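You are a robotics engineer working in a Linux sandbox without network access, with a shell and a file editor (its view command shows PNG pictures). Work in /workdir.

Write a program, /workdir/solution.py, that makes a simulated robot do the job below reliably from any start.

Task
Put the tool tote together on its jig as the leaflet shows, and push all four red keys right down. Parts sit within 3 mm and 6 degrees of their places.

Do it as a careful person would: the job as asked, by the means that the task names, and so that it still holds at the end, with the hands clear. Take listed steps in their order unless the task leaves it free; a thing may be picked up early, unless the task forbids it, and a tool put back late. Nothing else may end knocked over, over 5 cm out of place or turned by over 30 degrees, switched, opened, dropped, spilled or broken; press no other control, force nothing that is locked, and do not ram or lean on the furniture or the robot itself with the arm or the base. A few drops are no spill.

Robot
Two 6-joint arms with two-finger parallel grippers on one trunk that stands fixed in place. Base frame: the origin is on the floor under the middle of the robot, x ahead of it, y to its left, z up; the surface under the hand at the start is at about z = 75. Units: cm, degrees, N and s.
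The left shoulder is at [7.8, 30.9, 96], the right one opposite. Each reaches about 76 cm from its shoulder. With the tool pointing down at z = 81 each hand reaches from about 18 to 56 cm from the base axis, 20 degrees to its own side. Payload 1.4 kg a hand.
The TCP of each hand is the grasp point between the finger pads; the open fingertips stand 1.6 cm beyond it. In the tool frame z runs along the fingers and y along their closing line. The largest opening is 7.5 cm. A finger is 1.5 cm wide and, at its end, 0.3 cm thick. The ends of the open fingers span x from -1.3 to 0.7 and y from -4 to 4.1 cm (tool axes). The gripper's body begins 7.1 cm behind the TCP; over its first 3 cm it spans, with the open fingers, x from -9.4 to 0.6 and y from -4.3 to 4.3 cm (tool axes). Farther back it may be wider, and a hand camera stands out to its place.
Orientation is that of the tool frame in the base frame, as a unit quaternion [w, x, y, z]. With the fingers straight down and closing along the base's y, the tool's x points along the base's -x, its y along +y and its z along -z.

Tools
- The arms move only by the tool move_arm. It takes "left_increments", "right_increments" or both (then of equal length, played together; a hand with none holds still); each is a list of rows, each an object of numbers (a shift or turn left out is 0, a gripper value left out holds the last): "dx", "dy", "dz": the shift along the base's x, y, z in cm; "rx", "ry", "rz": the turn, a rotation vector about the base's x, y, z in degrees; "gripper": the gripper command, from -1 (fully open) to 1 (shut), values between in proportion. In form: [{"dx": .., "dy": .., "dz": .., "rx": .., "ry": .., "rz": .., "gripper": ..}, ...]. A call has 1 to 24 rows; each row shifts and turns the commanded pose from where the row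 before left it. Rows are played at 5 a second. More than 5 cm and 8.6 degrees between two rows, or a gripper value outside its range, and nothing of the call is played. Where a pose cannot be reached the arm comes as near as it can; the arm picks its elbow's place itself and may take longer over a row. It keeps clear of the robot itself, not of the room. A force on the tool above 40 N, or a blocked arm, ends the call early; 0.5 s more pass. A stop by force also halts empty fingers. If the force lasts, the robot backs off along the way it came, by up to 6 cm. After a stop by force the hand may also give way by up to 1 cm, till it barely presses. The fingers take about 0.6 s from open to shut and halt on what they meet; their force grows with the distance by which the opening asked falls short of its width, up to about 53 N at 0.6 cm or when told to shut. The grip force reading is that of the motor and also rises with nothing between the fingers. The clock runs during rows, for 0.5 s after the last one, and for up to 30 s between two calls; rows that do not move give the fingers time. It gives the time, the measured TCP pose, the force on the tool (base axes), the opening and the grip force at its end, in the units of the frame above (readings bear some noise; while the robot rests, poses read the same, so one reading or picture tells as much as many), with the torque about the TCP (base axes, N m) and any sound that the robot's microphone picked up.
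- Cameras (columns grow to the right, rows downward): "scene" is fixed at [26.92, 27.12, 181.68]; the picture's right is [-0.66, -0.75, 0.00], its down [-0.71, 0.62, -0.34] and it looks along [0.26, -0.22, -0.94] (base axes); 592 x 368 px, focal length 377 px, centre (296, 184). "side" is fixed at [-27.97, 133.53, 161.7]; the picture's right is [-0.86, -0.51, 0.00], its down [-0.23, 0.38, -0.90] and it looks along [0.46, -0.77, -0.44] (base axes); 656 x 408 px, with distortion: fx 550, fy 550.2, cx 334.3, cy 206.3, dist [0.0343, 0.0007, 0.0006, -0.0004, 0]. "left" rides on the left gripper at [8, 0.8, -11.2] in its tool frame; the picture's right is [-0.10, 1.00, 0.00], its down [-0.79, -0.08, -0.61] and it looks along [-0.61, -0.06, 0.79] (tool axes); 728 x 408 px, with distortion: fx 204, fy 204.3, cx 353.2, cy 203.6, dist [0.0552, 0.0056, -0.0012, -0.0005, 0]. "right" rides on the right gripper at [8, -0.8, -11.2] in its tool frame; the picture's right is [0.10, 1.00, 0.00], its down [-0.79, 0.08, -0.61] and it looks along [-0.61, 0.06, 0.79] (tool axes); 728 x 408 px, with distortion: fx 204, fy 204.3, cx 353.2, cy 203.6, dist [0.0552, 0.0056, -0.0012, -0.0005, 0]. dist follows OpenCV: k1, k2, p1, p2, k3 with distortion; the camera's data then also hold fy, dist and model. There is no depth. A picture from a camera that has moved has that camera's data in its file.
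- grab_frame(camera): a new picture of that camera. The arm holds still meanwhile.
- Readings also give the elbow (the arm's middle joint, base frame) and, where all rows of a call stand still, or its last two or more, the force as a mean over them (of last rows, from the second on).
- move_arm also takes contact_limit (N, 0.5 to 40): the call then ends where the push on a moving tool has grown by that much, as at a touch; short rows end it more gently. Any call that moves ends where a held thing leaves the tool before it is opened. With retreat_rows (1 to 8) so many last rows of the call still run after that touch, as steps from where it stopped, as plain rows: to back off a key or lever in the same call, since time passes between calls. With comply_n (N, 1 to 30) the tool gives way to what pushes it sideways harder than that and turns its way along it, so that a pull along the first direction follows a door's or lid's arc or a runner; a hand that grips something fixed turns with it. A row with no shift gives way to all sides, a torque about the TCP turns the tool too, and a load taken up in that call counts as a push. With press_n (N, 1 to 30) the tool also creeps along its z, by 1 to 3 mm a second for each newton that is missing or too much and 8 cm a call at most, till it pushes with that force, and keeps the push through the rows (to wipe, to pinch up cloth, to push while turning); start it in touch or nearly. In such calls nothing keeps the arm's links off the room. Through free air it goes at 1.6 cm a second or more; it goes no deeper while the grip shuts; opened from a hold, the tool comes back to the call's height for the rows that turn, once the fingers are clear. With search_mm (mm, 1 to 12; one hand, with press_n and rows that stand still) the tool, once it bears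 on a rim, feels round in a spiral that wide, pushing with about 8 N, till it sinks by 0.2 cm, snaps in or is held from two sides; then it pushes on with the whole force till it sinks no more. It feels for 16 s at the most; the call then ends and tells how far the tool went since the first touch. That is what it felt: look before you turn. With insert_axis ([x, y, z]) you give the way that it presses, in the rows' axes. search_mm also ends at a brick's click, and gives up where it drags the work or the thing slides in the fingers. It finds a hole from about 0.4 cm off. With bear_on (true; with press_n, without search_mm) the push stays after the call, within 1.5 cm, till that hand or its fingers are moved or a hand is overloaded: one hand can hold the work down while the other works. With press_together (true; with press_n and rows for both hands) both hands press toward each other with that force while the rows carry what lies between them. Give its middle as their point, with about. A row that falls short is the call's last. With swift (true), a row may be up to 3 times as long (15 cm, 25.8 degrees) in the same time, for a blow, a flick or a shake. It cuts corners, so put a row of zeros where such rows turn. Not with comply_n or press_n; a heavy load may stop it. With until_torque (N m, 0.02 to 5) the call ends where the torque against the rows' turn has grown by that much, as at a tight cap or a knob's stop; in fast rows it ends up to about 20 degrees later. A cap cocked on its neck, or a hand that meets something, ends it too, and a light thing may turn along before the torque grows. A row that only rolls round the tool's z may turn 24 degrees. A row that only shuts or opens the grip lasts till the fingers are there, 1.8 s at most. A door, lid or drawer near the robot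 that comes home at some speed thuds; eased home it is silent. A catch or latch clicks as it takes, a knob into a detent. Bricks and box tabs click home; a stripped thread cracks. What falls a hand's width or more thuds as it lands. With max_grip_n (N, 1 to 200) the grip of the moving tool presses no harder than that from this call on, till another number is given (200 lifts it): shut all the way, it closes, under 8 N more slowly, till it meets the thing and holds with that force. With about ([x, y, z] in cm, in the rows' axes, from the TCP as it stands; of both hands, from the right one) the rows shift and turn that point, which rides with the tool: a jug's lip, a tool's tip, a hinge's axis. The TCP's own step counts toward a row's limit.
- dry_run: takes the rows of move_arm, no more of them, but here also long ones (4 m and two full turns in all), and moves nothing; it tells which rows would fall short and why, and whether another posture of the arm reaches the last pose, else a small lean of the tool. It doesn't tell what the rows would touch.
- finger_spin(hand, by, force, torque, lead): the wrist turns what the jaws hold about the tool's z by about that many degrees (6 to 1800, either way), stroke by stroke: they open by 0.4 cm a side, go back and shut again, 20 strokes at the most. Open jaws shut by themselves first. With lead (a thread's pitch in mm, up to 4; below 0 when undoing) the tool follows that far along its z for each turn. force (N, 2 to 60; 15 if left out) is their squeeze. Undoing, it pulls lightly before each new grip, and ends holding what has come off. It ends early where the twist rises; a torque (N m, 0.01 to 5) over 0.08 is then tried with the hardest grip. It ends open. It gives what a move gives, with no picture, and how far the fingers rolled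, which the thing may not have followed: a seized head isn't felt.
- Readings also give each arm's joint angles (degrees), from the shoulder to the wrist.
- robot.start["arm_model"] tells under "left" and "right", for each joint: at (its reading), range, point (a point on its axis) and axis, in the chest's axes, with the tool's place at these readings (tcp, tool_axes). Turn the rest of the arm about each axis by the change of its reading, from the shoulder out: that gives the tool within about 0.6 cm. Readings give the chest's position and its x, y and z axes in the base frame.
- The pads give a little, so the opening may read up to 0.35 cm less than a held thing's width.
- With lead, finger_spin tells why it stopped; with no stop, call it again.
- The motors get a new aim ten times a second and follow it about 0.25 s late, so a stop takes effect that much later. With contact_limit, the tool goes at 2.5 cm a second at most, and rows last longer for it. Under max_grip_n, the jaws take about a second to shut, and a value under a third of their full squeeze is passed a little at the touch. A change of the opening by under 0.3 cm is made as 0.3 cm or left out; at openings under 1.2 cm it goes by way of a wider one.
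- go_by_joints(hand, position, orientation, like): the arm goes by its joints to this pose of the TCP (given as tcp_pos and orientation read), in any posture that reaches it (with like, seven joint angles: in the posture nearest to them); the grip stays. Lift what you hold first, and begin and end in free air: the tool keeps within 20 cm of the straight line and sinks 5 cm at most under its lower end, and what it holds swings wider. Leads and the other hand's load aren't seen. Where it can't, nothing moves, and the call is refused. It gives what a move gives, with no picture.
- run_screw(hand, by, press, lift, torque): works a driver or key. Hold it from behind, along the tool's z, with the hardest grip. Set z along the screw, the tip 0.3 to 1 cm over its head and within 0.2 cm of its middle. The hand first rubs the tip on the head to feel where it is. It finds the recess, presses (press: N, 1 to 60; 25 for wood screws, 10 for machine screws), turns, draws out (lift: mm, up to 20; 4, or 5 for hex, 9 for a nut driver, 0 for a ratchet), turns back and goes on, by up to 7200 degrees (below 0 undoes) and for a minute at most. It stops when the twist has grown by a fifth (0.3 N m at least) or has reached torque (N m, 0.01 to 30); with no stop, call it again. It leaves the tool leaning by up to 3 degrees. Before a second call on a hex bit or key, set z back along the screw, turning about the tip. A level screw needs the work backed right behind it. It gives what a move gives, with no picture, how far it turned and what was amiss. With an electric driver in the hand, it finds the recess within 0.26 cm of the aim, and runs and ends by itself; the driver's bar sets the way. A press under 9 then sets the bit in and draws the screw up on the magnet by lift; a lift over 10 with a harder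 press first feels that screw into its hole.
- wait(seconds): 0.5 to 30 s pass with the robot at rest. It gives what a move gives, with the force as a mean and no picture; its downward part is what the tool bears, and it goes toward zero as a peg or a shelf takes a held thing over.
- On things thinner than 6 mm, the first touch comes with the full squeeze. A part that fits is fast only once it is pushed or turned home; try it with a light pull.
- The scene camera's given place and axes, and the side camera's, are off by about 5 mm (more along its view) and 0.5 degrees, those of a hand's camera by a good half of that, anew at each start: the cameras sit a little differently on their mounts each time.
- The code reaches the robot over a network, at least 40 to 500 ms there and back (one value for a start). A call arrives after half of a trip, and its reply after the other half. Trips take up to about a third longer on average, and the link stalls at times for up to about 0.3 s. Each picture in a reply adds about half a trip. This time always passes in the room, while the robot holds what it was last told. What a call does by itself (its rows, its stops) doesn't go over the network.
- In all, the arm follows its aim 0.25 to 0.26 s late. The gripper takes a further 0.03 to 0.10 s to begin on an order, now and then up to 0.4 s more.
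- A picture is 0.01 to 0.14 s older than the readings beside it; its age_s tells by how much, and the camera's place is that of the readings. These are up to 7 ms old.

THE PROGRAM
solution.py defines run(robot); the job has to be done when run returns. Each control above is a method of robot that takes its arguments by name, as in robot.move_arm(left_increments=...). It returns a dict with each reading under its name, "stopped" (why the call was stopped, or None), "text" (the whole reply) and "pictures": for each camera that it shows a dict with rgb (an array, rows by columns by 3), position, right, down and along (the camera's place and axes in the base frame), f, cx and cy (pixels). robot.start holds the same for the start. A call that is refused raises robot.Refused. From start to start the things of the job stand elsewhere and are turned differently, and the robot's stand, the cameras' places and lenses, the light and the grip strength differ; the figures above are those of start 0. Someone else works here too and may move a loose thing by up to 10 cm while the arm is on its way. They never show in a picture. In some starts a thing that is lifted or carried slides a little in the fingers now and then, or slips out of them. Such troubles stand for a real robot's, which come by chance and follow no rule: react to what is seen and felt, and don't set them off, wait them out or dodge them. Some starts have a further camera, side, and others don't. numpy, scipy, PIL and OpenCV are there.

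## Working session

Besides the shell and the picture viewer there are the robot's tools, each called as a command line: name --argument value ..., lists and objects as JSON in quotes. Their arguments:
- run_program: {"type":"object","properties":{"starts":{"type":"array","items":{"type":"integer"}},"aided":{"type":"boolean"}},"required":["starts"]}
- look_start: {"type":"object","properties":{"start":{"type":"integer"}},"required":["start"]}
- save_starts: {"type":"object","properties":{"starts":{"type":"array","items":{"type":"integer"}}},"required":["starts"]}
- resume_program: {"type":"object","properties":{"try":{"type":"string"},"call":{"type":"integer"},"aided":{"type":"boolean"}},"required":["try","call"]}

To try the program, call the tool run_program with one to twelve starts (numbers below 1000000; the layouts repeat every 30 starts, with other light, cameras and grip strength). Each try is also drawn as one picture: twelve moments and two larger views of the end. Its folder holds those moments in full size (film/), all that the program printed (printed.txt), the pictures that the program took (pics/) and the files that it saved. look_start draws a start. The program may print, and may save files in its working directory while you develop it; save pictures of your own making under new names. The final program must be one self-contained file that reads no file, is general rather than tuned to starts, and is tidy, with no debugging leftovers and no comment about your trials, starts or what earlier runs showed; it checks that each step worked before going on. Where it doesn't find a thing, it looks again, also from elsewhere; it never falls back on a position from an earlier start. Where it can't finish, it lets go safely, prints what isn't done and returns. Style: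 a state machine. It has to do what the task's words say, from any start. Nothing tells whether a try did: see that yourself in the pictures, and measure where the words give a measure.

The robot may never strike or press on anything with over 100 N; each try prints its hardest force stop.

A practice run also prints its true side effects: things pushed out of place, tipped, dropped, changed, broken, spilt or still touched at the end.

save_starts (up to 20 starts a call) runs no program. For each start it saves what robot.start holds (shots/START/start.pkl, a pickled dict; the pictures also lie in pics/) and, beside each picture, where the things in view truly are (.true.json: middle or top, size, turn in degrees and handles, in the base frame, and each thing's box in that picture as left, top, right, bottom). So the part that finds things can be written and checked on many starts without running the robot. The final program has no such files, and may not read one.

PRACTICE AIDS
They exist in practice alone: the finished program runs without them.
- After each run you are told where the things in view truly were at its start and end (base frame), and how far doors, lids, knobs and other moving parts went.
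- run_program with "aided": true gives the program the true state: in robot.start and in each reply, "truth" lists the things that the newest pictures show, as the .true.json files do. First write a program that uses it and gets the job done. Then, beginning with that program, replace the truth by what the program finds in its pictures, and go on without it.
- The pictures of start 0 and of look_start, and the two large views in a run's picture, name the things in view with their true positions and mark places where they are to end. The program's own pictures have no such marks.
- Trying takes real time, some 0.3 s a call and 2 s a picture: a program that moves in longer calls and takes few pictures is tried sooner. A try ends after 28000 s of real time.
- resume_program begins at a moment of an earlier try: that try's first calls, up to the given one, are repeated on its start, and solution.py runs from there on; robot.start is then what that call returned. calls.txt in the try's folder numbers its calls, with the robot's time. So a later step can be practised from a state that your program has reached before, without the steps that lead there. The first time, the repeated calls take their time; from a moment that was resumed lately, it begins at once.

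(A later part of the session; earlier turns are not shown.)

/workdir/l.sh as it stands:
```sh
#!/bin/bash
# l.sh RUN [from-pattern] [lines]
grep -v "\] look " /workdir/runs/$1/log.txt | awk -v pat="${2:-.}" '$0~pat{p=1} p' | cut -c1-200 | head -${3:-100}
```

run_program --starts '[1,2,3,25]' --aided true

```text
start 1: the program ran to its end; ended at 1434 s after 999 calls; force stops 0; side effects: none; picture: runs/024_start1/film.png
truly, at the start (base frame, cm): tote end middle [51.5, -24.2, 83.4], turned -90.0 degrees; tote handle middle [45.5, 39.0, 76.9], turned 0.0 degrees; tote end middle [51.5, 20.2, 83.4], turned 90.0 degrees; tenon key middle [29.9, 27.5, 76.8], turned 20.0 degrees; tote side middle [46.5, -32.0, 78.6], turned 0.0 degrees; tenon key middle [42.1, 24.4, 76.8], turned -148.0 degrees; tote side middle [46.5, -38.0, 78.6], turned 180.0 degrees; tenon key middle [28.0, 21.2, 76.8], turned -2.0 degrees; tote divider middle [51.5, 27.0, 78.5], turned 0.0 degrees; tenon key middle [36.8, 7.2, 76.8], turned 80.0 degrees; tote divider middle [51.5, 32.5, 78.5], turned 0.0 degrees
truly, at the end (base frame, cm): tote end middle [46.4, -12.8, 83.4], turned -90.0 degrees; tote handle middle [46.5, -2.0, 88.3], turned -90.0 degrees; tote end middle [46.6, 8.8, 83.4], turned 90.0 degrees; tenon key middle [46.6, 10.2, 79.7], turned -90.0 degrees; tote side middle [41.5, -2.0, 82.4], turned 90.0 degrees; tenon key middle [46.4, -14.2, 88.9], turned 89.0 degrees; tote side middle [51.5, -2.1, 82.4], turned -90.0 degrees; tenon key middle [46.6, 10.2, 88.9], turned -90.0 degrees; tote divider middle [46.4, -5.6, 82.3], turned 0.0 degrees; tenon key middle [46.4, -14.2, 79.7], turned 89.0 degrees; tote divider middle [46.4, 1.4, 82.3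], turned 0.0 degrees
right key of the bottom, seat_key: the right arm was stopped: out of reach
far side, fit_side: the side has missed the way in
far side, fit_side: the side has missed the way in
far side, fit_side: the side has missed the way in
near side, fit_side: the side has missed the way in
near side, fit_side: the side has missed the way in
near side, fit_side: the side has missed the way in
left key of the handle, seat_key: the left arm was stopped: out of reach
The tote is together, with all four keys down.

start 2: the program ran to its end; ended at 1420 s after 897 calls; force stops 0; side effects: none; picture: runs/024_start2/film.png
truly, at the start (base frame, cm): tote end middle [56.5, -24.2, 83.4], turned -90.0 degrees; tote handle middle [42.5, 43.7, 76.9], turned 7.0 degrees; tote end middle [56.5, 20.2, 83.4], turned 90.0 degrees; tenon key middle [44.4, 30.6, 76.8], turned 97.0 degrees; tote side middle [51.5, -32.0, 78.6], turned 0.0 degrees; tenon key middle [33.4, 23.8, 76.8], turned -81.0 degrees; tote side middle [51.5, -38.0, 78.6], turned 180.0 degrees; tenon key middle [33.0, 20.3, 76.8], turned -11.0 degrees; tote divider middle [56.5, 27.0, 78.5], turned 0.0 degrees; tenon key middle [39.5, 15.2, 76.8], turned 86.0 degrees; tote divider middle [56.5, 32.5, 78.5], turned 0.0 degrees; tote bottom middle [51.5, -2.0, 78.7], turned -90.0 degrees; tool tote jig board middle [49.0, -2.0, 77.2], turned -90.0 degrees
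truly, at the end (base frame, cm): tote end middle [51.3, -12.7, 83.4], turned -90.0 degrees; tote handle middle [51.5, -1.9, 88.3], turned -90.0 degrees; tote end middle [51.5, 8.8, 83.4], turned 89.0 degrees; tenon key middle [51.6, 10.2, 88.9], turned -90.0 degrees; tote side middle [46.5, -1.9, 82.4], turned 90.0 degrees; tenon key middle [51.4, -14.2, 79.7], turned 90.0 degrees; tote side middle [56.4, -2.0, 82.4], turned -90.0 degrees; tenon key middle [51.4, -14.0, 88.9], turned 90.0 degrees; tote divider middle [51.4, -5.5, 82.3], turned 0.0 degrees; tenon key middle [51.5, 10.2, 79.7], turned -90.0 degrees; tote divider middle [51.4, 1.5, 82.3], turned 0.0 degrees; tote bottom middle [51.4, -2.0, 78.7], turned -90.0 degrees; tool tote jig board middle [49.0, -2.0, 77.2], turned -90.0 degrees
right key of the handle, seat_key: the right arm was stopped: out of reach
right key of the handle, recover: the left arm was stopped: out of reach
right key of the handle, recover: the left arm was stopped: out of reach
right key of the handle, recover: the left arm was stopped: out of reach
right key of the handle, recover: the left arm was stopped: out of reach
right key of the handle, recover: the left arm was stopped: out of reach
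right key of the handle, recover: the left arm was stopped: out of reach
right key of the handle, recover: the left arm was stopped: out of reach
right key of the handle, recover: the left arm was stopped: out of reach
right key of the handle, recover: the left arm was stopped: out of reach
right key of the handle, recover: the left arm was stopped: out of reach
The tote is together, with all four keys down.

start 3: the program ran to its end; ended at 1365 s after 914 calls; force stops 0; side effects: none; picture: runs/024_start3/film.png
truly, at the start (base frame, cm): tote end middle [56.5, -19.2, 83.4], turned -90.0 degrees; tote handle middle [50.5, 44.0, 76.9], turned 0.0 degrees; tote end middle [56.5, 25.2, 83.4], turned 90.0 degrees; tenon key middle [49.2, 36.4, 76.8], turned -32.0 degrees; tote side middle [51.5, -27.0, 78.6], turned 0.0 degrees; tenon key middle [33.7, 32.0, 76.8], turned 166.0 degrees; tote side middle [51.5, -33.0, 78.6], turned 180.0 degrees; tenon key middle [31.3, 26.8, 76.8], turned 0.0 degrees; tote divider middle [56.5, 32.0, 78.5], turned 0.0 degrees; tenon key middle [41.4, 13.9, 76.8], turned -65.0 degrees; tote divider middle [56.5, 37.5, 78.5], turned 0.0 degrees; tote bottom middle [51.5, 3.0, 78.7], turned -90.0 degrees; tool tote jig board middle [49.0, 3.0, 77.2], turned -90.0 degrees
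truly, at the end (base frame, cm): tote end middle [51.4, -7.9, 83.4], turned -90.0 degrees; tote handle middle [51.4, 2.9, 88.3], turned -91.0 degrees; tote end middle [51.5, 13.7, 83.4], turned 90.0 degrees; tenon key middle [51.6, 15.1, 88.9], turned -90.0 degrees; tote side middle [46.4, 2.9, 82.4], turned 90.0 degrees; tenon key middle [51.3, -9.3, 88.9], turned 91.0 degrees; tote side middle [56.4, 2.8, 82.4], turned -90.0 degrees; tenon key middle [51.3, -9.3, 79.7], turned 90.0 degrees; tote divider middle [51.4, -0.7, 82.3], turned 0.0 degrees; tenon key middle [51.6, 15.2, 79.7], turned -90.0 degrees; tote divider middle [51.4, 6.3, 82.3], turned 0.0 degrees
near side, fit_side: the side has missed the way in
near side, fit_side: the side has missed the way in
left key of the handle, seat_key: the left arm was stopped: out of reach
The tote is together, with all four keys down.

start 25: the program ran to its end; ended at 602 s after 360 calls; force stops 0; side effects: none; picture: runs/024_start25/film.png
truly, at the start (base frame, cm): tote end middle [56.5, -24.2, 83.4], turned -90.0 degrees; tote handle middle [50.9, 45.1, 76.7], turned 12.0 degrees; tote end middle [56.5, 20.2, 83.4], turned 90.0 degrees; tenon key middle [46.6, 32.9, 76.8], turned -67.0 degrees; tote side middle [51.5, -32.0, 78.6], turned 0.0 degrees; tenon key middle [38.1, 26.1, 76.8], turned -81.0 degrees; tote side middle [51.5, -38.0, 78.6], turned -180.0 degrees; tenon key middle [47.9, 24.0, 76.8], turned 144.0 degrees; tote divider middle [56.5, 27.0, 78.5], turned 0.0 degrees; tenon key middle [49.0, 15.8, 76.8], turned 78.0 degrees; tote divider middle [56.5, 32.5, 78.5], turned 0.0 degrees; tote bottom middle [51.5, -2.0, 78.7], turned -90.0 degrees; tool tote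 jig board middle [49.0, -2.0, 77.2], turned -90.0 degrees
truly, at the end (base frame, cm): tote end middle [51.4, -12.7, 83.4], turned -90.0 degrees; tote handle middle [50.8, 45.1, 76.7], turned 12.0 degrees; tote end middle [51.5, 8.8, 83.4], turned 90.0 degrees; tenon key middle [46.6, 32.9, 76.8], turned -66.0 degrees; tote side middle [51.5, -32.0, 78.6], turned 0.0 degrees; tenon key middle [38.1, 26.1, 76.8], turned -80.0 degrees; tote side middle [51.5, -38.0, 78.6], turned 180.0 degrees; tenon key middle [51.4, -14.1, 79.7], turned 91.0 degrees; tote divider middle [56.6, 27.0, 78.5], turned 0.0 degrees; tenon key middle [51.5, 10.2, 79.7], turned -90.0 degrees; tote divider middle [56.5, 32.5, 78.5], turned 0.0 degrees
right key of the bottom, fetch: a key is no longer where it was
right key of the bottom, seat_key: the right arm was stopped: out of reach
right key of the bottom, recover: the left arm was stopped: out of reach
right key of the bottom, recover: the left arm was stopped: out of reach
right key of the bottom, recover: the left arm was stopped: out of reach
right key of the bottom, recover: the left arm was stopped: out of reach
right key of the bottom, recover: the left arm was stopped: out of reach
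right key of the bottom, recover: the left arm was stopped: out of reach
right key of the bottom, recover: the left arm was stopped: out of reach
right key of the bottom, recover: the left arm was stopped: out of reach
right key of the bottom, recover: the left arm was stopped: out of reach
Not done: far side, near side, right divider, left divider, handle, left key of the handle, right key of the handle
```

View /workdir/runs/024_start1/film.png

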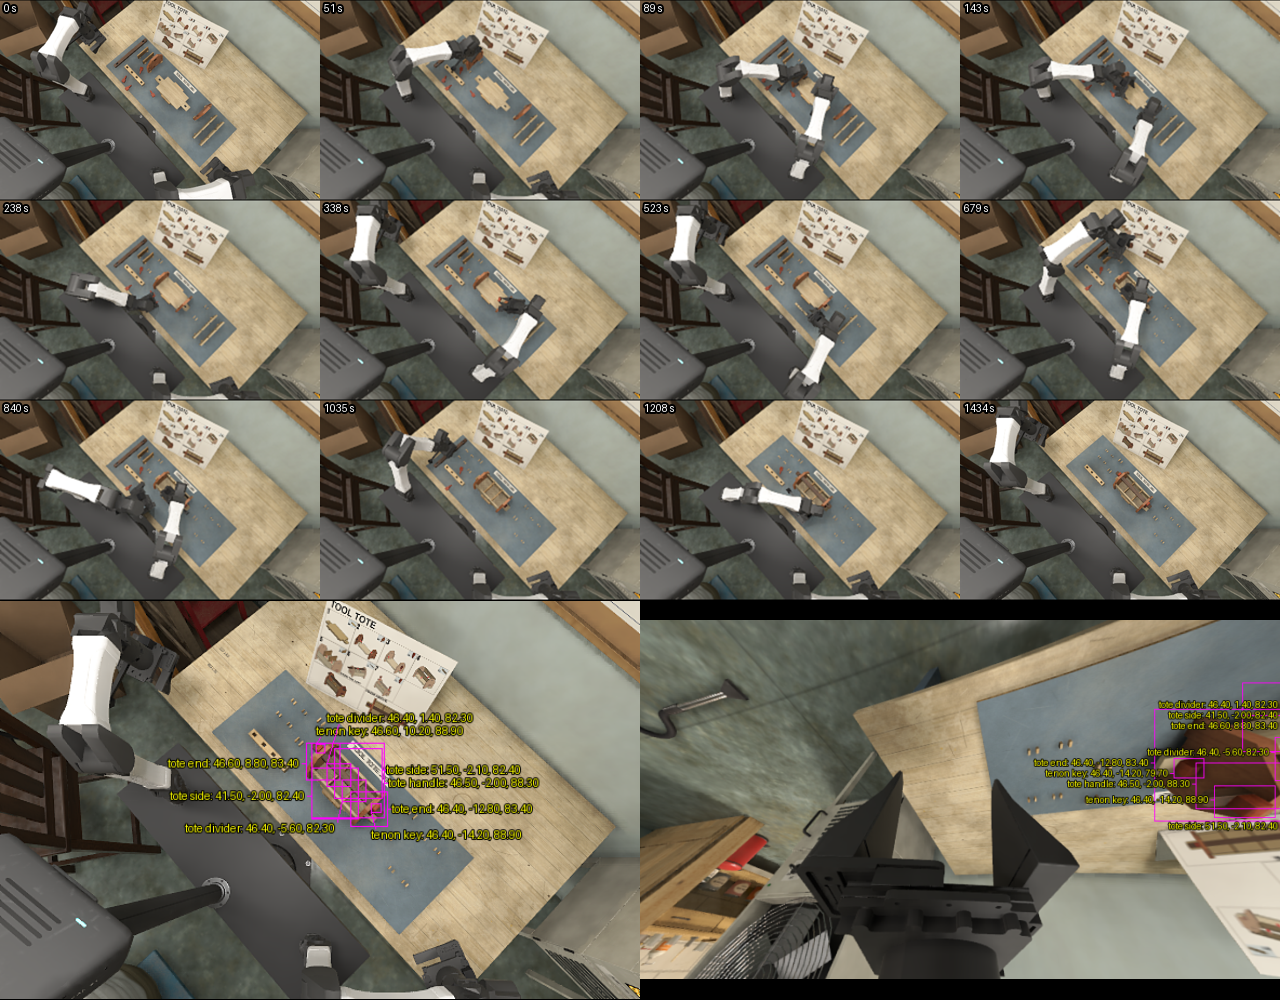

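```bash
cd /workdir; ./l.sh 024_start25 "== seat_key right" 40; echo; ./l.sh 024_start1 "== seat_key right" 24; ./l.sh 024_start1 "== seat_key left key of the handle" 24
```

```text
[339] == seat_key right key of the bottom t=557 (-0.08 0.07 -0.07 | -0.0 -0.1 -0.0) true(-0.1 -12.1 3.6 y91 t0) est-true(0.02 0.07 -0.07)
[340]  grip r 0 -> 0.0
[341]  slide r  to (-0.09 -12.68 9.17) miss (0.04 0.11 -0.09 | 0.1 0.5 0.1) F [-3. -1. -1.]
[343] !! None ['right hand out of reach, approached as far as the arm can: row 1 (row 1: the arm would meet the other arm; short by 0.7 cm and 0.0 degrees)', "right joints allow a turn about the tool'
[343] ## right key of the bottom, seat_key: the right arm was stopped: out of reach
[343] == recover right key of the bottom t=563 (-0.09 0.07 -0.07 | -0.0 -0.2 -0.0) true(-0.1 -12.1 3.6 y91 t0) est-true(0.01 0.07 -0.07)
[344] !! None ['left hand out of reach, approached as far as the arm can: row 1 (row 1: the arm would meet the other arm; short by 1.3 cm and 0.0 degrees)', "left joints allow a turn about the tool's 
[344] ## right key of the bottom, recover: the left arm was stopped: out of reach
[344] == recover right key of the bottom t=564 (-0.09 0.07 -0.07 | -0.0 -0.2 -0.0) true(-0.1 -12.1 3.6 y91 t0) est-true(0.01 0.07 -0.07)
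[345] !! None ['left hand out of reach, approached as far as the arm can: row 1 (row 1: the arm would meet the other arm; short by 1.1 cm and 0.0 degrees)', "left joints allow a turn about the tool's 
[345] ## right key of the bottom, recover: the left arm was stopped: out of reach
[345] == recover right key of the bottom t=565 (-0.09 0.07 -0.07 | -0.0 -0.2 -0.0) true(-0.1 -12.1 3.6 y91 t0) est-true(0.01 0.07 -0.07)
[346] !! None ['left hand out of reach, approached as far as the arm can: row 1 (row 1: the arm would meet the other arm; short by 1.1 cm and 0.0 degrees)', "left joints allow a turn about the tool's 
[346] ## right key of the bottom, recover: the left arm was stopped: out of reach
[346] == recover right key of the bottom t=566 (-0.09 0.07 -0.07 | -0.0 -0.2 -0.0) true(-0.1 -12.1 3.6 y91 t0) est-true(0.01 0.07 -0.07)
[347] !! None ['left hand out of reach, approached as far as the arm can: row 1 (row 1: the arm would meet the other arm; short by 1.1 cm and 0.0 degrees)', "left joints allow a turn about the tool's 
[347] ## right key of the bottom, recover: the left arm was stopped: out of reach
[347] == recover right key of the bottom t=567 (-0.09 0.07 -0.07 | -0.0 -0.2 -0.0) true(-0.1 -12.1 3.6 y91 t0) est-true(0.01 0.07 -0.07)
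[348] !! None ['left hand out of reach, approached as far as the arm can: row 1 (row 1: the arm would meet the other arm; short by 1.1 cm and 0.0 degrees)', "left joints allow a turn about the tool's 
[348] ## right key of the bottom, recover: the left arm was stopped: out of reach
[348] == recover right key of the bottom t=568 (-0.09 0.07 -0.07 | -0.0 -0.2 -0.0) true(-0.1 -12.1 3.6 y91 t0) est-true(0.01 0.07 -0.07)
[349] !! None ['left hand out of reach, approached as far as the arm can: row 1 (row 1: the arm would meet the other arm; short by 1.1 cm and 0.0 degrees)', "left joints allow a turn about the tool's 
[349] ## right key of the bottom, recover: the left arm was stopped: out of reach
[349] == recover right key of the bottom t=569 (-0.09 0.07 -0.07 | -0.0 -0.2 -0.0) true(-0.1 -12.1 3.6 y91 t0) est-true(0.01 0.07 -0.07)
[350] !! None ['left hand out of reach, approached as far as the arm can: row 1 (row 1: the arm would meet the other arm; short by 1.2 cm and 0.0 degrees)', "left joints allow a turn about the tool's 
[350] ## right key of the bottom, recover: the left arm was stopped: out of reach
[350] == recover right key of the bottom t=570 (-0.09 0.07 -0.07 | -0.0 -0.2 -0.0) true(-0.1 -12.1 3.6 y91 t0) est-true(0.01 0.07 -0.07)
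[351] !! None ['left hand out of reach, approached as far as the arm can: row 1 (row 1: the arm would meet the other arm; short by 1.0 cm and 0.0 degrees)', "left joints allow a turn about the tool's 
[351] ## right key of the bottom, recover: the left arm was stopped: out of reach
[351] == recover right key of the bottom t=570 (-0.09 0.07 -0.07 | -0.0 -0.2 -0.0) true(-0.1 -12.1 3.6 y91 t0) est-true(0.01 0.07 -0.07)
[352] !! None ['left hand out of reach, approached as far as the arm can: row 1 (row 1: the arm would meet the other arm; short by 1.2 cm and 0.0 degrees)', "left joints allow a turn about the tool's 
[352] ## right key of the bottom, recover: the left arm was stopped: out of reach
[352] == give_up right key of the bottom t=571 (-0.09 0.07 -0.07 | -0.0 -0.2 -0.0) true(-0.1 -12.1 3.6 y91 t0) est-true(0.01 0.07 -0.07)
[352] == finish right key of the bottom t=571 (-0.09 0.07 -0.07 | -0.0 -0.2 -0.0) true(-0.1 -12.1 3.6 y91 t0) est-true(0.01 0.07 -0.07)
[352] ## Not done: far side, near side, right divider, left divider, handle, left key of the handle, right key of the handle
[353]  dry left hand would fall short: row 2, 3, 4, 5, 6, 7, 8, 9, 10 (row 2: the arm would meet the other arm; short by 1.5 cm and
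[357]  travel l (-28.50 53.39 27.50) miss (0.38 0.23 0.47 | -0.1 -0.0 -0.5) room 7
[360]  travel r (-28.05 -48.48 27.26) miss (0.13 -0.16 -0.14 | 0.9 0.6 0.3) room 6

[266] == seat_key right key of the bottom t=368 (-0.05 -0.05 0.03 | 0.4 0.0 0.1) true(-0.1 -12.1 3.6 y90 t0) est-true(0.05 -0.05 0.03)
[267]  grip r 0 -> 0.0
[268] !! None ['right hand out of reach, approached as far as the arm can: row 10 (row 10: the arm would meet the other arm; short by 0.1 cm and 3.0 degrees)', "right joints allow a turn about the too
[268] ## right key of the bottom, seat_key: the right arm was stopped: out of reach
[268] == recover right key of the bottom t=373 (-0.05 -0.05 0.03 | 0.4 0.0 0.1) true(-0.1 -12.1 3.6 y90 t0) est-true(0.05 -0.05 0.03)
[274] == check_fit right key of the bottom t=378 (-0.04 -0.04 0.01 | 0.4 0.0 0.0) true(-0.1 -12.1 3.6 y90 t0) est-true(0.06 -0.04 0.01)
[274] == next_slot right key of the bottom t=378 (-0.04 -0.04 0.01 | 0.4 0.0 0.0) true(-0.1 -12.1 3.6 y90 t0) est-true(0.06 -0.04 0.01)
[274] == fetch far side t=378
[278]  travel l (-23.18 53.13 27.39) miss (0.05 -0.05 0.29 | -0.4 -0.4 -0.0) room 6
[283]  travel r (-2.25 -35.99 7.51) miss (0.05 -0.23 0.02 | -0.2 -0.2 -0.5) room 20
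[284]  confirm side (-0.02 -36.03 -0.02) true(0.0 -36.0 2.5 y180 t0) est-true(-0.03 -0.02 -0.02)
[285]  slide r  to (-2.26 -36.01 7.50) miss (0.06 0.04 0.09 | -0.0 -0.4 0.4) F [ 3. -1. -1.]
[286]  slide r  to (-0.82 -36.01 4.31) miss (-0.08 -0.01 -0.17 | 0.1 0.3 -0.0) F [-1. -1.  1.]
[287]  confirm side (-0.02 -36.03 -0.02) true(0.0 -36.0 2.5 y180 t0) est-true(-0.03 -0.02 -0.02)
[288]  slide r  to (-0.82 -36.01 4.31) miss (-0.09 -0.06 0.08 | -0.2 -0.2 -0.0) F [ 0. -0.  3.]
[289]  grip r 0 -> 0.92
[289]  took right side merit 1.00 open 3.2 []
[290]  slide r  to (-0.72 -36.04 6.46) miss (0.09 -0.02 0.07 | 0.0 -0.1 0.2) F [ 1. -1. -4.]
[291]  watch side at (-5.13 -36.00 -1.68 | -0.3 0.0 -89.8) inhand (-0.01 -0.00 -0.11 | 0.1 0.0 -0.0) true(-0.1 -36.0 4.6 y180 t0) est-true(-0.01 0.03 0.02)
[291] == carry_over far side t=406
[295]  travel r (5.00 -0.68 17.26) miss (-0.10 -0.02 -0.16 | -0.2 0.1 -0.2) room 26
[295] == fit_side far side t=416
[299]  travel l (-8.45 0.87 25.26) miss (-0.05 -0.15 -0.09 | -0.2 -0.2 -0.4) room 3
[299]  observer (-19.67 1.51 32.49)
[889] == seat_key left key of the handle t=1258 (0.16 -0.16 0.02 | -0.1 -0.0 0.0) true(0.1 12.0 12.8 y-91 t0) est-true(0.06 -0.06 0.02)
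[890]  grip l 0 -> 0.0
[891] !! None ['left hand out of reach, approached as far as the arm can: row 9 (row 9: the arm would meet the other arm; short by 0.1 cm and 3.0 degrees)', "left joints allow a turn about the tool's 
[891] ## left key of the handle, seat_key: the left arm was stopped: out of reach
[891] == recover left key of the handle t=1262 (0.16 -0.16 0.02 | -0.1 -0.0 0.0) true(0.1 12.0 12.8 y-91 t0) est-true(0.06 -0.06 0.02)
[894] == check_fit left key of the handle t=1264 (0.17 -0.16 0.01 | 0.0 -0.0 -0.0) true(0.1 12.0 12.8 y-91 t0) est-true(0.07 -0.06 0.01)
[894] == next_slot left key of the handle t=1264 (0.17 -0.16 0.01 | 0.0 -0.0 -0.0) true(0.1 12.0 12.8 y-91 t0) est-true(0.07 -0.06 0.01)
[894] == fetch right key of the handle t=1264
[897]  travel r (-22.94 -47.71 27.22) miss (-0.05 -0.20 0.04 | -0.7 0.3 -0.0) room 5
[899]  travel l (-1.18 31.31 5.39) miss (-0.03 0.39 -0.06 | -0.3 0.5 0.5) room 18
[900]  find key (-4.41 26.39 0.70) [ 0.  1. -0.] yaw -147 true(-4.4 26.4 0.7 y-148 t90) est-true(-0.01 -0.01 0.00)
[900] == fetch right key of the handle t=1276
[903]  travel l (-3.18 27.17 4.30) miss (-0.03 -0.09 -0.18 | 0.2 0.2 -0.2) room 30
[904]  confirm key (-4.39 26.40 0.71) true(-4.4 26.4 0.7 y-148 t90) est-true(0.01 -0.00 0.01)
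[905]  slide l  to (-3.17 27.18 1.81) miss (0.11 -0.08 0.14 | 0.1 -0.3 -0.2) F [0. 1. 1.]
[906]  confirm key (-4.38 26.41 0.71) true(-4.4 26.4 0.7 y-148 t90) est-true(0.02 0.01 0.01)
[907]  slide l  to (-3.16 27.19 1.81) miss (0.04 0.10 0.03 | -0.3 0.0 0.0) F [-2. -0.  2.]
[908]  grip l 0 -> 2.1
[908]  took left key merit 1.00 open 4.4 [1]
[909]  slide l  to (-3.18 27.12 3.97) miss (-0.06 0.00 0.09 | -0.2 -0.1 0.1) F [ 0.  0. -1.]
[910]  watch key at (-4.24 38.65 -10.07 | 51.3 92.6 93.3) inhand (-0.09 0.02 -0.04 | -0.0 0.3 -0.1) true(-4.3 26.4 2.8 y89 t90) est-true(0.00 0.01 -0.02)
[910] == relay right key of the handle t=1288
[917]  travel l (-13.88 -4.03 3.26) miss (-0.05 0.08 -0.16 | 0.4 0.5 -0.1) room 25
[918]  watch key at (-12.90 9.13 -10.35 | 85.8 -31.8 -30.8) inhand (-0.11 0.02 -0.05 | -0.0 0.2 -0.2) true(-13.0 -3.1 2.4 y-34 t90) est-true(0.03 -0.02 0.09)
```

```bash
cd /workdir && ./l.sh 024_start1 "== fit_side far" 150 | grep -v "slide . *to" | cut -c1-175
```

```text
[295] == fit_side far side t=416
[299]  travel l (-8.45 0.87 25.26) miss (-0.05 -0.15 -0.09 | -0.2 -0.2 -0.4) room 3
[299]  observer (-19.67 1.51 32.49)
[300]  recapture left side False 0.56
[301]  watch side at (0.19 0.12 9.30 | 0.1 -0.4 0.3) inhand (-0.03 -0.01 -0.10 | 0.3 0.0 0.0) true(5.1 0.1 15.6 y-90 t0) est-true(0.07 0.01 0.00)
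[306]  watch side at (-0.05 -0.02 8.95 | 0.3 -0.4 0.1) inhand (-0.07 -0.02 -0.12 | 0.4 -0.3 0.0) true(4.9 0.0 15.2 y-90 t0) est-true(0.01 -0.03 0.05)
[307]  stroke f [-0. -0. -0.]  to (-0.15 -0.06 8.35  at (-0.09 -0.03 8.73 | 0.2 -0.3 0.0) F [-1. -0. -0.]
[308]  stroke f [-0. -0. -1.] W to (-0.15 -0.06 8.13  at (-0.04 -0.24 7.86 | -0.6 -0.2 -0.3) F [-9. -1. -1.]
[309]  stroke f [-0. -0. -0.]  to (-0.15 -0.06 7.26  at (0.30 0.05 7.68 | 0.4 -1.2 -0.3) F [ 1. -0.  0.]
[310]  stroke f [-0. -0. -1.] W to (-0.15 -0.06 7.15  at (0.41 -0.12 7.22 | -0.1 -1.8 -0.1) F [-1. -1.  0.]
[312]  watch side at (0.54 -0.24 7.21 | -0.3 -1.9 -0.1) inhand (-0.06 -0.02 -0.14 | 0.3 -0.1 -0.0) true(5.4 -0.2 13.5 y-90 t2) est-true(0.03 -0.02 0.01)
[312] ## far side, fit_side: the side has missed the way in
[312] == recover far side t=437
[314]  watch side at (0.54 -0.24 7.20 | -0.4 -1.9 -0.1) inhand (-0.05 -0.03 -0.12 | 0.3 -0.1 -0.0) true(5.4 -0.2 13.5 y-90 t2) est-true(0.03 -0.02 -0.00)
[314] == fit_side far side t=437
[317]  travel l (-8.45 0.87 25.26) miss (-0.03 -0.02 0.01 | -0.1 0.1 0.1) room 3
[317]  observer (-19.72 1.50 32.34)
[319]  watch side at (0.54 -0.24 7.21 | -0.4 -1.8 -0.1) inhand (-0.06 -0.03 -0.13 | 0.3 -0.1 -0.0) true(5.4 -0.2 13.5 y-90 t2) est-true(0.03 -0.03 0.01)
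[322]  watch side at (-0.22 -0.20 8.63 | 0.1 -0.0 -0.0) inhand (-0.07 -0.03 -0.12 | 0.3 -0.1 -0.0) true(4.7 -0.2 14.9 y-90 t0) est-true(0.04 -0.00 0.03)
[323]  stroke f [-0. -0. -0.]  to (-0.15 -0.25 8.03  at (0.03 -0.25 8.18 | 0.3 -0.9 -0.2) F [ 3. -0.  0.]
[324]  stroke f [-0. -0. -0.]  to (-0.15 -0.25 7.58  at (0.09 -0.23 8.02 | 0.4 -1.3 0.0) F [-2. -0. -1.]
[325]  stroke f [-0. -0. -1.] W to (-0.15 -0.25 7.42  at (0.28 -0.40 7.64 | -0.3 -1.3 -0.3) F [-3.  0.  0.]
[326]  stroke f [-0. -0. -0.]  to (-0.15 -0.25 7.15  at (0.24 -0.24 7.73 | 0.0 -1.3 -0.1) F [ 1. -1.  1.]
[327]  stroke f [-0. -0. -1.] W to (-0.15 -0.25 7.15  at (0.42 -0.28 7.39 | -0.1 -1.6 -0.2) F [ 0. -0.  0.]
[328]  stroke f [-0. -0. -0.]  to (-0.15 -0.25 7.15  at (0.33 -0.19 7.59 | 0.3 -1.3 -0.1) F [-0. -1. -0.]
[329]  stroke f [-0. -0. -1.] W to (-0.15 -0.25 7.15  at (0.41 -0.39 7.38 | -0.3 -1.6 -0.1) F [-2. -1. -1.]
[330]  stroke f [-0. -0. -0.]  to (-0.15 -0.25 7.15  at (0.22 -0.24 7.67 | 0.0 -1.0 0.1) F [4. 0. 0.]
[331]  stroke f [-0. -0. -1.] W to (-0.15 -0.25 7.15  at (0.28 -0.27 7.44 | -0.2 -1.4 0.0) F [ 2. -0.  1.]
[332]  stroke f [-0. -0. -0.]  to (-0.15 -0.25 7.15  at (0.38 -0.25 7.57 | 0.2 -1.4 -0.1) F [ 3.  0. -0.]
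[333]  stroke f [-0. -0. -1.] W to (-0.15 -0.25 7.15  at (0.37 -0.35 7.43 | -0.2 -1.3 -0.1) F [-3.  0. -1.]
[334]  stroke f [-0. -0. -2.] W to (-0.15 -0.25 7.15  at (0.52 -0.49 7.21 | -0.6 -1.8 -0.5) F [3. 1. 1.]
[336]  watch side at (0.57 -0.50 7.11 | -0.8 -1.8 -0.3) inhand (-0.06 -0.03 -0.13 | 0.2 -0.0 -0.1) true(5.4 -0.5 13.4 y-91 t2) est-true(0.05 0.02 0.01)
[336] ## far side, fit_side: the side has missed the way in
[336] == recover far side t=470
[338]  watch side at (0.57 -0.52 7.12 | -0.7 -1.7 -0.3) inhand (-0.07 -0.03 -0.14 | 0.2 -0.1 -0.0) true(5.4 -0.5 13.4 y-91 t2) est-true(0.06 0.00 0.01)
[338] == fit_side far side t=470
[341]  travel l (-11.67 -3.99 23.13) miss (0.10 0.01 0.15 | 0.0 0.1 0.2) room 16
[341]  observer (-21.26 2.19 30.07)
[343]  watch side at (0.59 -0.55 7.11 | -1.4 -1.8 -0.3) inhand (-0.07 -0.03 -0.12 | 0.2 0.6 -0.1) true(5.4 -0.5 13.4 y-91 t2) est-true(0.06 -0.00 0.00)
[347]  watch side at (-0.17 0.10 8.81 | 0.3 -0.0 0.0) inhand (-0.06 -0.03 -0.12 | 0.3 0.6 -0.1) true(4.7 0.1 15.1 y-90 t1) est-true(0.07 -0.01 0.01)
[348]  stroke f [-0. -0. -0.]  to (-0.15 0.12 8.21 | at (-0.11 0.08 8.46 | -0.0 -0.4 -0.3) F [-0. -0.  1.]
[349]  stroke f [-0. -0. -0.]  to (-0.15 0.12 7.86 | at (-0.00 0.19 8.19 | 0.2 -0.7 -0.1) F [ 1. -0.  0.]
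[350]  stroke f [-0. -0. -0.]  to (-0.15 0.12 7.59 | at (0.04 0.16 7.98 | 0.1 -0.8 -0.1) F [-4. -2. -0.]
[351]  stroke f [-0. -0. -1.] W to (-0.15 0.12 7.38 | at (0.19 0.00 7.52 | -0.1 -1.0 -0.4) F [-1. -1.  0.]
[352]  stroke f [-0. -0. -0.]  to (-0.15 0.12 7.15 | at (0.23 0.15 7.56 | 0.2 -1.1 -0.3) F [2. 0. 0.]
[353]  stroke f [-0. -0. -1.] W to (-0.15 0.12 7.15 | at (0.23 -0.01 7.28 | -0.2 -0.8 -0.8) F [-3.  0. -0.]
[355]  watch side at (0.31 0.02 7.31 | -0.3 -0.9 -1.2) inhand (-0.09 -0.02 -0.10 | 0.5 0.6 0.0) true(5.1 0.0 13.6 y-91 t1) est-true(0.10 0.02 0.01)
[356]  stroke f [-0. -0. -0.]  to (-0.15 0.12 6.71 | at (0.38 0.19 7.45 | 0.5 -1.7 -0.2) F [1. 1. 1.]
[357]  stroke f [-0. -0. -1.] W to (-0.15 0.12 6.85 | at (0.47 0.08 7.05 | 0.3 -1.3 -0.7) F [-2. -0.  0.]
[358]  stroke f [-0. -0. -0.]  to (-0.15 0.12 6.45 | at (0.58 0.22 7.10 | 0.5 -1.7 -0.3) F [ 2. -0.  1.]
[360]  watch side at (0.55 0.24 7.07 | 0.1 -1.7 -0.5) inhand (-0.11 -0.02 -0.03 | 0.7 0.9 0.0) true(5.3 0.2 13.4 y-90 t2) est-true(0.08 0.11 -0.03)
[360] ## far side, fit_side: the side has missed the way in
[360] == recover far side t=497
[362]  watch side at (0.56 0.21 7.08 | 0.2 -1.7 -0.5) inhand (-0.10 -0.02 -0.05 | 0.7 0.8 -0.0) true(5.3 0.2 13.4 y-90 t2) est-true(0.08 0.09 -0.02)
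[363] == relay far side t=500
[366]  travel l (-23.25 53.13 27.36) miss (0.00 0.12 0.10 | 0.2 -0.1 0.2) room 6
[370]  travel r (-13.01 -8.80 5.71) miss (0.28 -0.15 -0.04 | 0.1 -0.7 -0.0) room 23
[371]  watch side at (-18.32 -7.77 -2.14 | 0.0 0.6 0.4) inhand (-0.10 -0.01 -0.06 | 0.8 0.8 0.0) true(-13.4 -7.7 4.2 y-90 t1) est-true(0.01 -0.02 -0.04)
[373]  watch side at (-18.08 -8.13 -3.19 | -0.1 -0.1 -0.1) inhand (-0.09 -0.01 -0.06 | 0.8 0.8 -0.1) true(-13.2 -8.1 3.1 y-90 t1) est-true(0.02 0.02 0.01)
[374]  slide r T to (-13.00 -8.79 4.16) miss (-0.21 -0.01 -0.14 | 0.0 0.3 -0.1) F [-3.  1.  2.]
[375]  grip r 1.7200000000000002 -> 1.71
[376] == fetch far side t=521
[381]  travel r (-7.78 -8.87 13.97) miss (-0.25 -0.12 0.15 | -0.5 0.9 0.2) room 20
[382]  find side (-12.70 -7.98 -0.05) [0.   0.01 1.  ] yaw -90 true(-12.7 -8.0 2.5 y-90 t0) est-true(-0.03 0.02 -0.05)
[382] == fetch far side t=530
[386]  travel r (-12.75 -10.20 7.47) miss (0.18 -0.03 -0.02 | -0.3 -0.5 0.4) room 23
[387]  confirm side (-12.71 -7.97 -0.07) true(-12.7 -8.0 2.5 y-90 t0) est-true(-0.03 0.01 -0.07)
[389]  confirm side (-12.73 -7.98 -0.07) true(-12.7 -8.0 2.5 y-90 t0) est-true(-0.04 0.00 -0.07)
[390]  grip r 0 -> 0.92
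[390]  took right side merit 1.00 open 3.2 []
[392]  watch side at (-17.73 -8.05 -1.67 | -0.2 0.4 0.6) inhand (-0.05 0.01 0.05 | -0.2 0.3 0.4) true(-12.8 -8.0 4.6 y-89 t0) est-true(0.01 -0.03 0.03)
[392] == carry_over far side t=548
[396]  travel r (4.92 -0.85 17.31) miss (-0.01 -0.05 -0.25 | -0.3 0.3 0.3) room 26
[396] == fit_side far side t=554
[400]  travel l (-8.45 0.87 25.25) miss (0.01 -0.05 -0.31 | -0.0 0.1 -0.2) room 3
[400]  observer (-19.77 1.48 32.65)
[401]  recapture left side False 0.64
[402]  watch side at (0.10 -0.02 9.18 | 0.0 -0.3 -0.4) inhand (-0.01 -0.01 0.05 | -0.1 0.5 0.3) true(5.0 0.0 15.5 y-90 t0) est-true(-0.01 -0.02 -0.02)
[405]  watch side at (-0.15 0.03 8.65 | 0.1 -0.4 0.3) inhand (-0.08 -0.01 0.09 | 0.1 0.5 0.2) true(4.7 0.0 15.0 y-90 t0) est-true(0.05 0.02 -0.05)
[409]  watch side at (-0.12 -0.22 8.55 | -0.6 -0.0 -0.1) inhand (-0.10 -0.01 0.05 | 0.1 1.2 0.1) true(4.7 -0.2 14.8 y-90 t0) est-true(0.09 0.02 0.05)
[410]  stroke f [-0. -0. -0.]  to (-0.15 -0.12 7.95  at (0.02 -0.14 8.12 | -0.1 -0.4 -0.3) F [ 1. -1. -1.]
[411]  stroke f [-0. -0. -0.]  to (-0.15 -0.12 7.52  at (0.18 -0.07 7.85 | 0.1 -0.7 -0.1) F [-1.  0.  0.]
[412]  stroke f [-0. -0. -0.]  to (-0.15 -0.12 7.25  at (-0.01 -0.12 7.41 | -0.0 -0.5 -0.0) F [ 4.  0. -0.]
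[413]  stroke f [-0. -0. -0.]  to (-0.15 -0.12 7.15  at (0.01 -0.14 7.41 | -0.1 -0.5 0.0) F [1. 0. 0.]
[414]  stroke f [-0. -0. -1.] W to (-0.15 -0.12 7.15  at (-0.03 -0.27 6.80 | -0.5 -0.0 -0.3) F [ 2.  0. -1.]
[416]  watch side at (0.07 -0.34 6.84 | -0.3 -0.2 -0.4) inhand (-0.12 -0.02 0.01 | 0.2 1.0 0.0) true(4.9 -0.3 13.1 y-90 t0) est-true(0.07 -0.06 0.04)
[417]  stroke f [-0. -0. -0.]  to (-0.15 -0.12 6.24  at (0.03 -0.14 6.55 | 0.0 -0.4 -0.0) F [ 1. -0. -0.]
[418]  stroke f [-0. -0. -0.]  to (-0.15 -0.12 5.95  at (0.06 -0.07 6.36 | 0.1 -0.5 0.0) F [-1.  0.  1.]
[419]  stroke f [-0. -0. -1.] W to (-0.15 -0.12 5.76  at (0.01 -0.25 5.60 | -0.6 -0.5 -0.2) F [-3. -2. -1.]
[421]  watch side at (0.06 -0.19 5.57 | -0.7 -0.5 -0.2) inhand (-0.12 -0.02 0.02 | 0.1 1.1 0.0) true(4.9 -0.3 11.9 y-90 t0) est-true(0.05 0.08 -0.03)
[422]  stroke f [-0. -0. -0.]  to (0.00 0.00 4.97 |  at (0.09 0.08 5.32 | 0.3 -0.4 -0.1) F [-0.  0. -0.]
[423]  stroke f [-0. -0. -0.]  to (0.00 0.00 4.72 |  at (0.12 0.01 5.08 | 0.2 -0.5 0.0) F [-1. -1.  0.]
[424]  stroke f [-0. -0. -1.] W to (0.00 0.00 4.48 |  at (0.06 -0.15 4.25 | -0.9 -0.1 -0.4) F [-3.  0. -0.]
[425]  stroke f [-0. -0. -0.]  to (0.00 0.00 3.65 |  at (0.16 -0.02 4.02 | -0.1 -0.4 -0.0) F [-0. -1.  1.]
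[426]  stroke f [-0. -0. -1.] W to (0.00 0.00 3.42 |  at (0.12 -0.26 3.14 | -0.6 -0.4 -0.3) F [-6. -1. -2.]
[427]  stroke f [-0. -0. -0.]  to (0.00 0.00 2.85 |  at (0.14 0.03 3.24 | -0.0 -0.3 -0.1) F [-2.  0. -0.]
[428]  stroke f [-0. -0. -1.] W to (0.00 0.00 2.85 |  at (0.08 -0.18 2.60 | -0.9 0.1 -0.3) F [-8. -1. -0.]
[430]  watch side at (0.03 -0.12 2.62 | -0.9 0.0 -0.3) inhand (-0.15 -0.02 0.03 | 0.2 1.0 -0.0) true(4.9 -0.2 8.9 y-90 t0) est-true(0.06 0.07 0.02)
[431]  stroke f [-0. -0. -0.]  to (0.00 0.00 2.02 |  at (0.12 0.01 2.34 | -0.2 -0.2 -0.2) F [-0.  1. -0.]
[432]  stroke f [-0. -0. -0.]  to (0.00 0.00 1.74 |  at (0.14 -0.11 2.09 | 0.0 -0.6 -0.1) F [ 6.  1. -0.]
[433]  stroke f [-0. -0. -0.]  to (0.00 0.00 1.49 |  at (0.09 0.02 1.88 | 0.1 -0.3 -0.2) F [ 0. -1.  1.]
[434]  stroke f [-0. -0. -1.] W to (0.00 0.00 1.28 |  at (0.05 -0.08 1.07 | -0.6 -0.1 -0.3) F [-8. -2.  0.]
[435]  stroke f [-0. -0. -0.]  to (0.00 0.00 0.47 |  at (0.09 0.01 0.80 | 0.0 -0.1 0.1) F [0. 0. 0.]
[436]  stroke f [-0. -0. -0.]  to (0.00 0.00 0.20 |  at (0.05 0.01 0.40 | -0.0 0.0 0.0) F [ 0. -0. -0.]
[437]  stroke f [-0. -0. -0.]  to (0.00 0.00 -0.10 | at (0.12 0.04 0.30 | 0.1 -0.2 -0.0) F [-0. -1. -0.]
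[438]  stroke f [-0. -0. -1.] W to (0.00 0.00 -0.10 | at (0.13 -0.17 0.04 | -0.4 -0.0 -0.3) F [-2.  0. -0.]
[440]  watch side at (0.03 -0.09 0.09 | -0.2 -0.0 -0.2) inhand (-0.18 -0.02 0.06 | 0.2 0.9 -0.0) true(4.9 -0.2 6.3 y-90 t0) est-true(0.07 0.12 0.09)
[440] == release far side t=616
[441]  grip r 2.12 -> 2.13
[444] == check_fit far side t=620 (-0.02 -0.06 0.05 | -0.0 0.0 -0.1) true(4.9 -0.2 6.3 y-90 t0) est-true(0.08 0.14 0.05)
[444] == next_slot far side t=620 (-0.02 -0.06 0.05 | -0.0 0.0 -0.1) true(4.9 -0.2 6.3 y-90 t0) est-true(0.08 0.14 0.05)
[444] == fetch near side t=620
[447]  travel l (-23.18 53.15 27.38) miss (-0.04 -0.01 0.22 | -0.4 0.5 0.3) room 7
[451]  travel r (-2.22 -29.98 8.04) miss (-0.00 -0.05 -0.05 | 0.2 1.1 0.1) room 44
[452]  confirm side (-0.02 -30.08 0.01) true(0.0 -30.0 2.5 y0 t0) est-true(-0.02 -0.04 0.01)
[454]  confirm side (-0.03 -30.06 0.01) true(0.0 -30.0 2.5 y0 t0) est-true(-0.04 -0.02 0.01)
[455]  grip r 0 -> 0.92
[455]  took right side merit 1.00 open 3.2 []
[457]  watch side at (4.96 -30.29 -1.68 | -0.4 -1.0 -89.7) inhand (0.07 -0.02 -0.06 | 0.3 0.6 0.2) true(-0.1 -30.2 4.6 y0 t1) est-true(-0.01 0.02 0.02)
[457] == carry_over near side t=643
[461]  travel r (-5.07 -1.25 17.61) miss (-0.05 -0.02 0.15 | 0.0 -0.2 0.2) room 33
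[461] == fit_side near side t=653
[464]  travel l (-20.13 9.70 21.83) miss (0.10 -0.03 0.15 | 0.0 -0.3 -0.3) room 20
[464]  observer (-32.45 6.99 26.34)
[466]  watch side at (0.17 -0.02 9.11 | -0.3 0.2 -0.2) inhand (0.05 -0.04 -0.08 | 0.2 0.8 0.2) true(-4.9 0.1 15.4 y90 t0) est-true(0.01 -0.07 0.01)
[468]  recapture left side False 0.56
[469]  watch side at (0.08 -0.01 8.59 | -0.1 0.2 0.1) inhand (0.04 -0.04 -0.05 | 0.1 0.6 0.3) true(-5.0 0.0 14.8 y90 t0) est-true(0.02 0.03 0.09)
[470]  stroke f [-0. -0. -0.]  to (0.15 -0.06 7.99 | at (0.03 -0.26 7.93 | -0.2 0.4 -0.2) F [0. 1. 0.]
[471]  stroke f [-0. -0. -0.]  to (0.15 -0.06 7.33 | at (-0.35 -0.27 7.35 | -0.5 1.0 -0.2) F [2. 1. 1.]
[472]  stroke f [-0. -0. -0.]  to (0.15 -0.06 7.15 | at (-0.27 -0.33 7.30 | -0.5 0.9 -0.4) F [-1. -0. -0.]
[473]  stroke f [-0. -0. -1.] W to (0.15 -0.06 7.15 | at (-0.58 -0.44 6.89 | -0.8 1.4 -0.4) F [-6. -3. -2.]
[474]  recapture left side False 0.59
[475]  watch side at (-0.57 -0.35 6.93 | -0.8 1.4 -0.6) inhand (0.01 -0.04 -0.02 | 0.1 0.6 0.5) true(-5.6 -0.3 13.2 y90 t2) est-true(0.01 0.02 0.03)
[475] ## near side, fit_side: the side has missed the way in
```

```bash
cd /workdir && ./l.sh 024_start25 "== fetch right key of the bottom" 42 | grep -v "slide . *to" | cut -c1-175; cat dev/ed.py; grep -h "== " runs/024_start3/log.txt | awk '{print $1,$3,$4,$5,$6,$7,$8}' | cut -c1-48 | paste - - - | head -40
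```

```text
[228] == fetch right key of the bottom t=313
[229]  dry right hand would fall short: row 4, 5, 6, 7, 8, 9 (row 4: the arm would meet the other arm; short by 0.7 cm and 2.0 degr
[230]  dry right hand would fall short: row 14, 15, 16, 17 (row 14: the arm would meet the robot's body; short by 0.4 cm and 1.0 de
[240]  travel r (-28.08 -48.50 27.15) miss (-0.06 -0.10 -0.08 | 0.4 0.2 0.1) room 6
[246]  travel l (-3.09 32.30 9.69) miss (-0.08 0.19 0.09 | 0.4 0.4 0.4) room 17
[247]  find key (-3.61 26.03 0.66) [ 0.  1. -0.] yaw 143 true(-3.6 26.0 0.7 y143 t90) est-true(-0.01 0.03 -0.04)
[247] == fetch right key of the bottom t=388
[251]  travel l (-4.44 26.66 4.26) miss (0.04 -0.23 -0.06 | -0.0 -0.0 -0.1) room 23
[252] ## right key of the bottom, fetch: a key is no longer where it was
[252] == recover right key of the bottom t=400
[254]  find key (1.83 26.37 1.10) [-1. -0.  0.] yaw 153 true(1.9 26.1 0.7 y142 t90) est-true(-0.07 0.27 0.40)
[254] == next_slot right key of the bottom t=403
[254] == fetch right key of the bottom t=403
[258]  travel l (1.27 22.51 8.45) miss (-0.24 -0.14 0.14 | -0.0 0.1 -0.0) room 11
[259]  find key (1.91 26.08 0.70) [ 0.  1. -0.] yaw 142 true(1.9 26.1 0.7 y142 t90) est-true(0.01 -0.02 -0.00)
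[259] == fetch right key of the bottom t=412
[263]  travel l (1.80 25.72 4.42) miss (0.11 0.13 -0.19 | -0.1 -0.1 0.4) room 19
[264]  find handle (-3.35 48.67 -1.52) [-0.02 -0.16  0.99] yaw -8 true(-0.7 47.1 0.6 y12 t12) est-true(-2.65 1.57 -2.12)
[264]  confirm key (1.94 26.10 0.72) true(1.9 26.1 0.7 y142 t90) est-true(0.04 0.00 0.02)
[266]  confirm key (1.94 26.11 0.72) true(1.9 26.1 0.7 y142 t90) est-true(0.04 0.01 0.02)
[267]  grip l 0 -> 5.11
[267]  took left key merit 0.80 open 7.4 [32]
[269]  recapture left key False 0.06
[269]  watch key at (1.97 38.19 -1.02 | 78.2 55.3 56.1) inhand (-0.07 0.00 -0.16 | -0.0 0.0 0.0) true(1.7 26.1 2.6 y116 t90) est-true(0.13 0.01 0.03)
[269] == relay right key of the bottom t=434
[277]  travel l (-13.05 -2.87 3.27) miss (-0.10 0.09 -0.22 | 0.2 0.4 -0.4) room 38
[278]  recapture left key False 0.07
[278]  watch key at (-12.79 8.86 -1.14 | 78.0 -54.8 -53.8) inhand (-0.08 0.01 -0.16 | -0.0 0.0 0.0) true(-12.8 -3.2 2.4 y60 t90) est-true(-0.12 -0.02 0.10)
[280]  recapture left key False 0.10
[280]  watch key at (-12.80 9.27 -2.36 | 77.5 -54.4 -54.3) inhand (-0.09 0.01 -0.16 | -0.0 0.0 0.1) true(-12.9 -2.8 1.2 y115 t90) est-true(-0.03 -0.00 0.07)
[281]  slide l T to (-13.07 -2.86 1.72) miss (-0.21 -0.02 -0.21 | 0.3 0.2 -0.4) F [ 3. -1. -0.]
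[282]  grip l 5.91 -> 5.89
[283] == fetch right key of the bottom t=472
[287]  travel l (-28.57 53.32 27.51) miss (0.22 0.25 -0.03 | 0.0 0.0 0.1) room 6
[291]  travel r (-13.33 1.55 11.05) miss (-0.02 0.09 0.15 | -0.0 -0.1 0.4) room 12
[292]  find key (-12.72 -2.98 0.68) [-0.02  1.   -0.  ] yaw -0 true(-12.7 -3.0 0.7 y-120 t90) est-true(-0.02 0.02 -0.02)
[292] == fetch right key of the bottom t=489
[295]  travel r (-15.61 -2.99 4.16) miss (0.01 0.02 -0.10 | 0.1 -0.1 -0.2) room 41
[296]  confirm key (-12.72 -3.02 0.67) true(-12.7 -3.0 0.7 y-120 t90) est-true(-0.02 -0.02 -0.03)
def sub(f,a,b,n=1):
    f='/workdir/src/'+[x for x in sorted(__import__('os').listdir('/workdir/src')) if x.startswith(f)][0] if f[0].isdigit() else f
    s=open(f).read(); assert a in s,(f,a); open(f,'w').write(s.replace(a,b) if n==0 else s.replace(a,b,n))
def cut(f,start,end,new):
    f='/workdir/src/'+[x for x in sorted(__import__('os').listdir('/workdir/src')) if x.startswith(f)][0] if f[0].isdigit() else f
    s=open(f).read(); i=s.index(start); e=s.index(end,i+1) if end else len(s); open(f,'w').write(s[:i]+new+s[e:])
[0] find_jig bottom t=0 (0.00 0.00 0.00	[3] survey bottom t=6 (0.00 0.00 0.00	[24] next_slot bottom t=41 (0.01 0.01 0.01
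[24] fetch left end t=41  	[36] carry_over left end t=52  	[40] fit_end left end t=57  
[73] release left end t=103  	[77] check_fit left end t=107 (-0.09 -0.07	[77] next_slot left end t=107 (-0.09 -0.07
[77] fetch right end t=107  	[95] carry_over right end t=137  	[99] fit_end right end t=142  
[130] release right end t=174  	[134] check_fit right end t=177 (-0.08 -0.04	[134] next_slot right end t=177 (-0.08 -0.04
[134] fetch left key of the bottom	[141] fetch left key of the bottom	[154] carry_over left key of the bottom
[159] fit_key left key of the bottom	[181] release left key of the bottom	[185] seat_key left key of the bottom
[194] check_fit left key of the bottom	[194] next_slot left key of the bottom	[194] fetch right key of the bottom
[210] fetch right key of the bottom	[221] relay right key of the bottom	[231] fetch right key of the bottom
[241] fetch right key of the bottom	[251] carry_over right key of the bottom	[256] fit_key right key of the bottom
[277] release right key of the bottom	[281] seat_key right key of the bottom	[293] check_fit right key of the bottom
[293] next_slot right key of the bottom	[293] fetch far side t=443  	[313] carry_over far side t=484  
[317] fit_side far side t=495  	[362] release far side t=548  	[366] check_fit far side t=552 (-0.05 -0.02
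[375] next_slot far side t=580 (-0.06 -0.07	[375] fetch near side t=580  	[386] carry_over near side t=593  
[392] fit_side near side t=616  	[407] recover near side t=631  	[409] fit_side near side t=631  
[425] recover near side t=647  	[427] fit_side near side t=647  	[479] release near side t=698  
[483] check_fit near side t=702 (-0.01 0.02	[483] next_slot near side t=702 (-0.01 0.02	[483] fetch right divider t=702  
[497] carry_over right divider t=722  	[507] fit_divider right divider t=766  	[542] release right divider t=810  
[546] check_fit right divider t=813 (0.01 -0.00	[546] next_slot right divider t=813 (0.01 -0.00	[546] fetch left divider t=813  
[562] carry_over left divider t=834  	[566] fit_divider left divider t=843  	[596] release left divider t=880  
[600] check_fit left divider t=884 (-0.03 -0.02	[600] next_slot left divider t=884 (-0.03 -0.02	[600] fetch handle t=884   
[608] fetch handle t=902   	[619] carry_over handle t=916   	[622] fit_handle handle t=922   
[663] regrip handle t=978   	[682] push_handle handle t=1020   	[714] release handle t=1059   
[718] check_fit handle t=1063 (0.01 -0.23 0.02	[718] next_slot handle t=1063 (0.01 -0.23 0.02	[718] fetch left key of the handle
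[728] fetch left key of the handle	[740] carry_over left key of the handle	[745] fit_key left key of the handle
[764] release left key of the handle	[768] seat_key left key of the handle	[776] recover left key of the handle
[779] check_fit left key of the handle	[779] next_slot left key of the handle	[779] fetch right key of the handle
[794] fetch right key of the handle	[809] relay right key of the handle	[827] fetch right key of the handle
[837] fetch right key of the handle	[848] carry_over right key of the handle	[853] fit_key right key of the handle
[885] release right key of the handle	[889] seat_key right key of the handle	[902] check_fit right key of the handle
[902] next_slot right key of the handle	[902] check_tote right key of the handle	[912] finish right key of the handle
```

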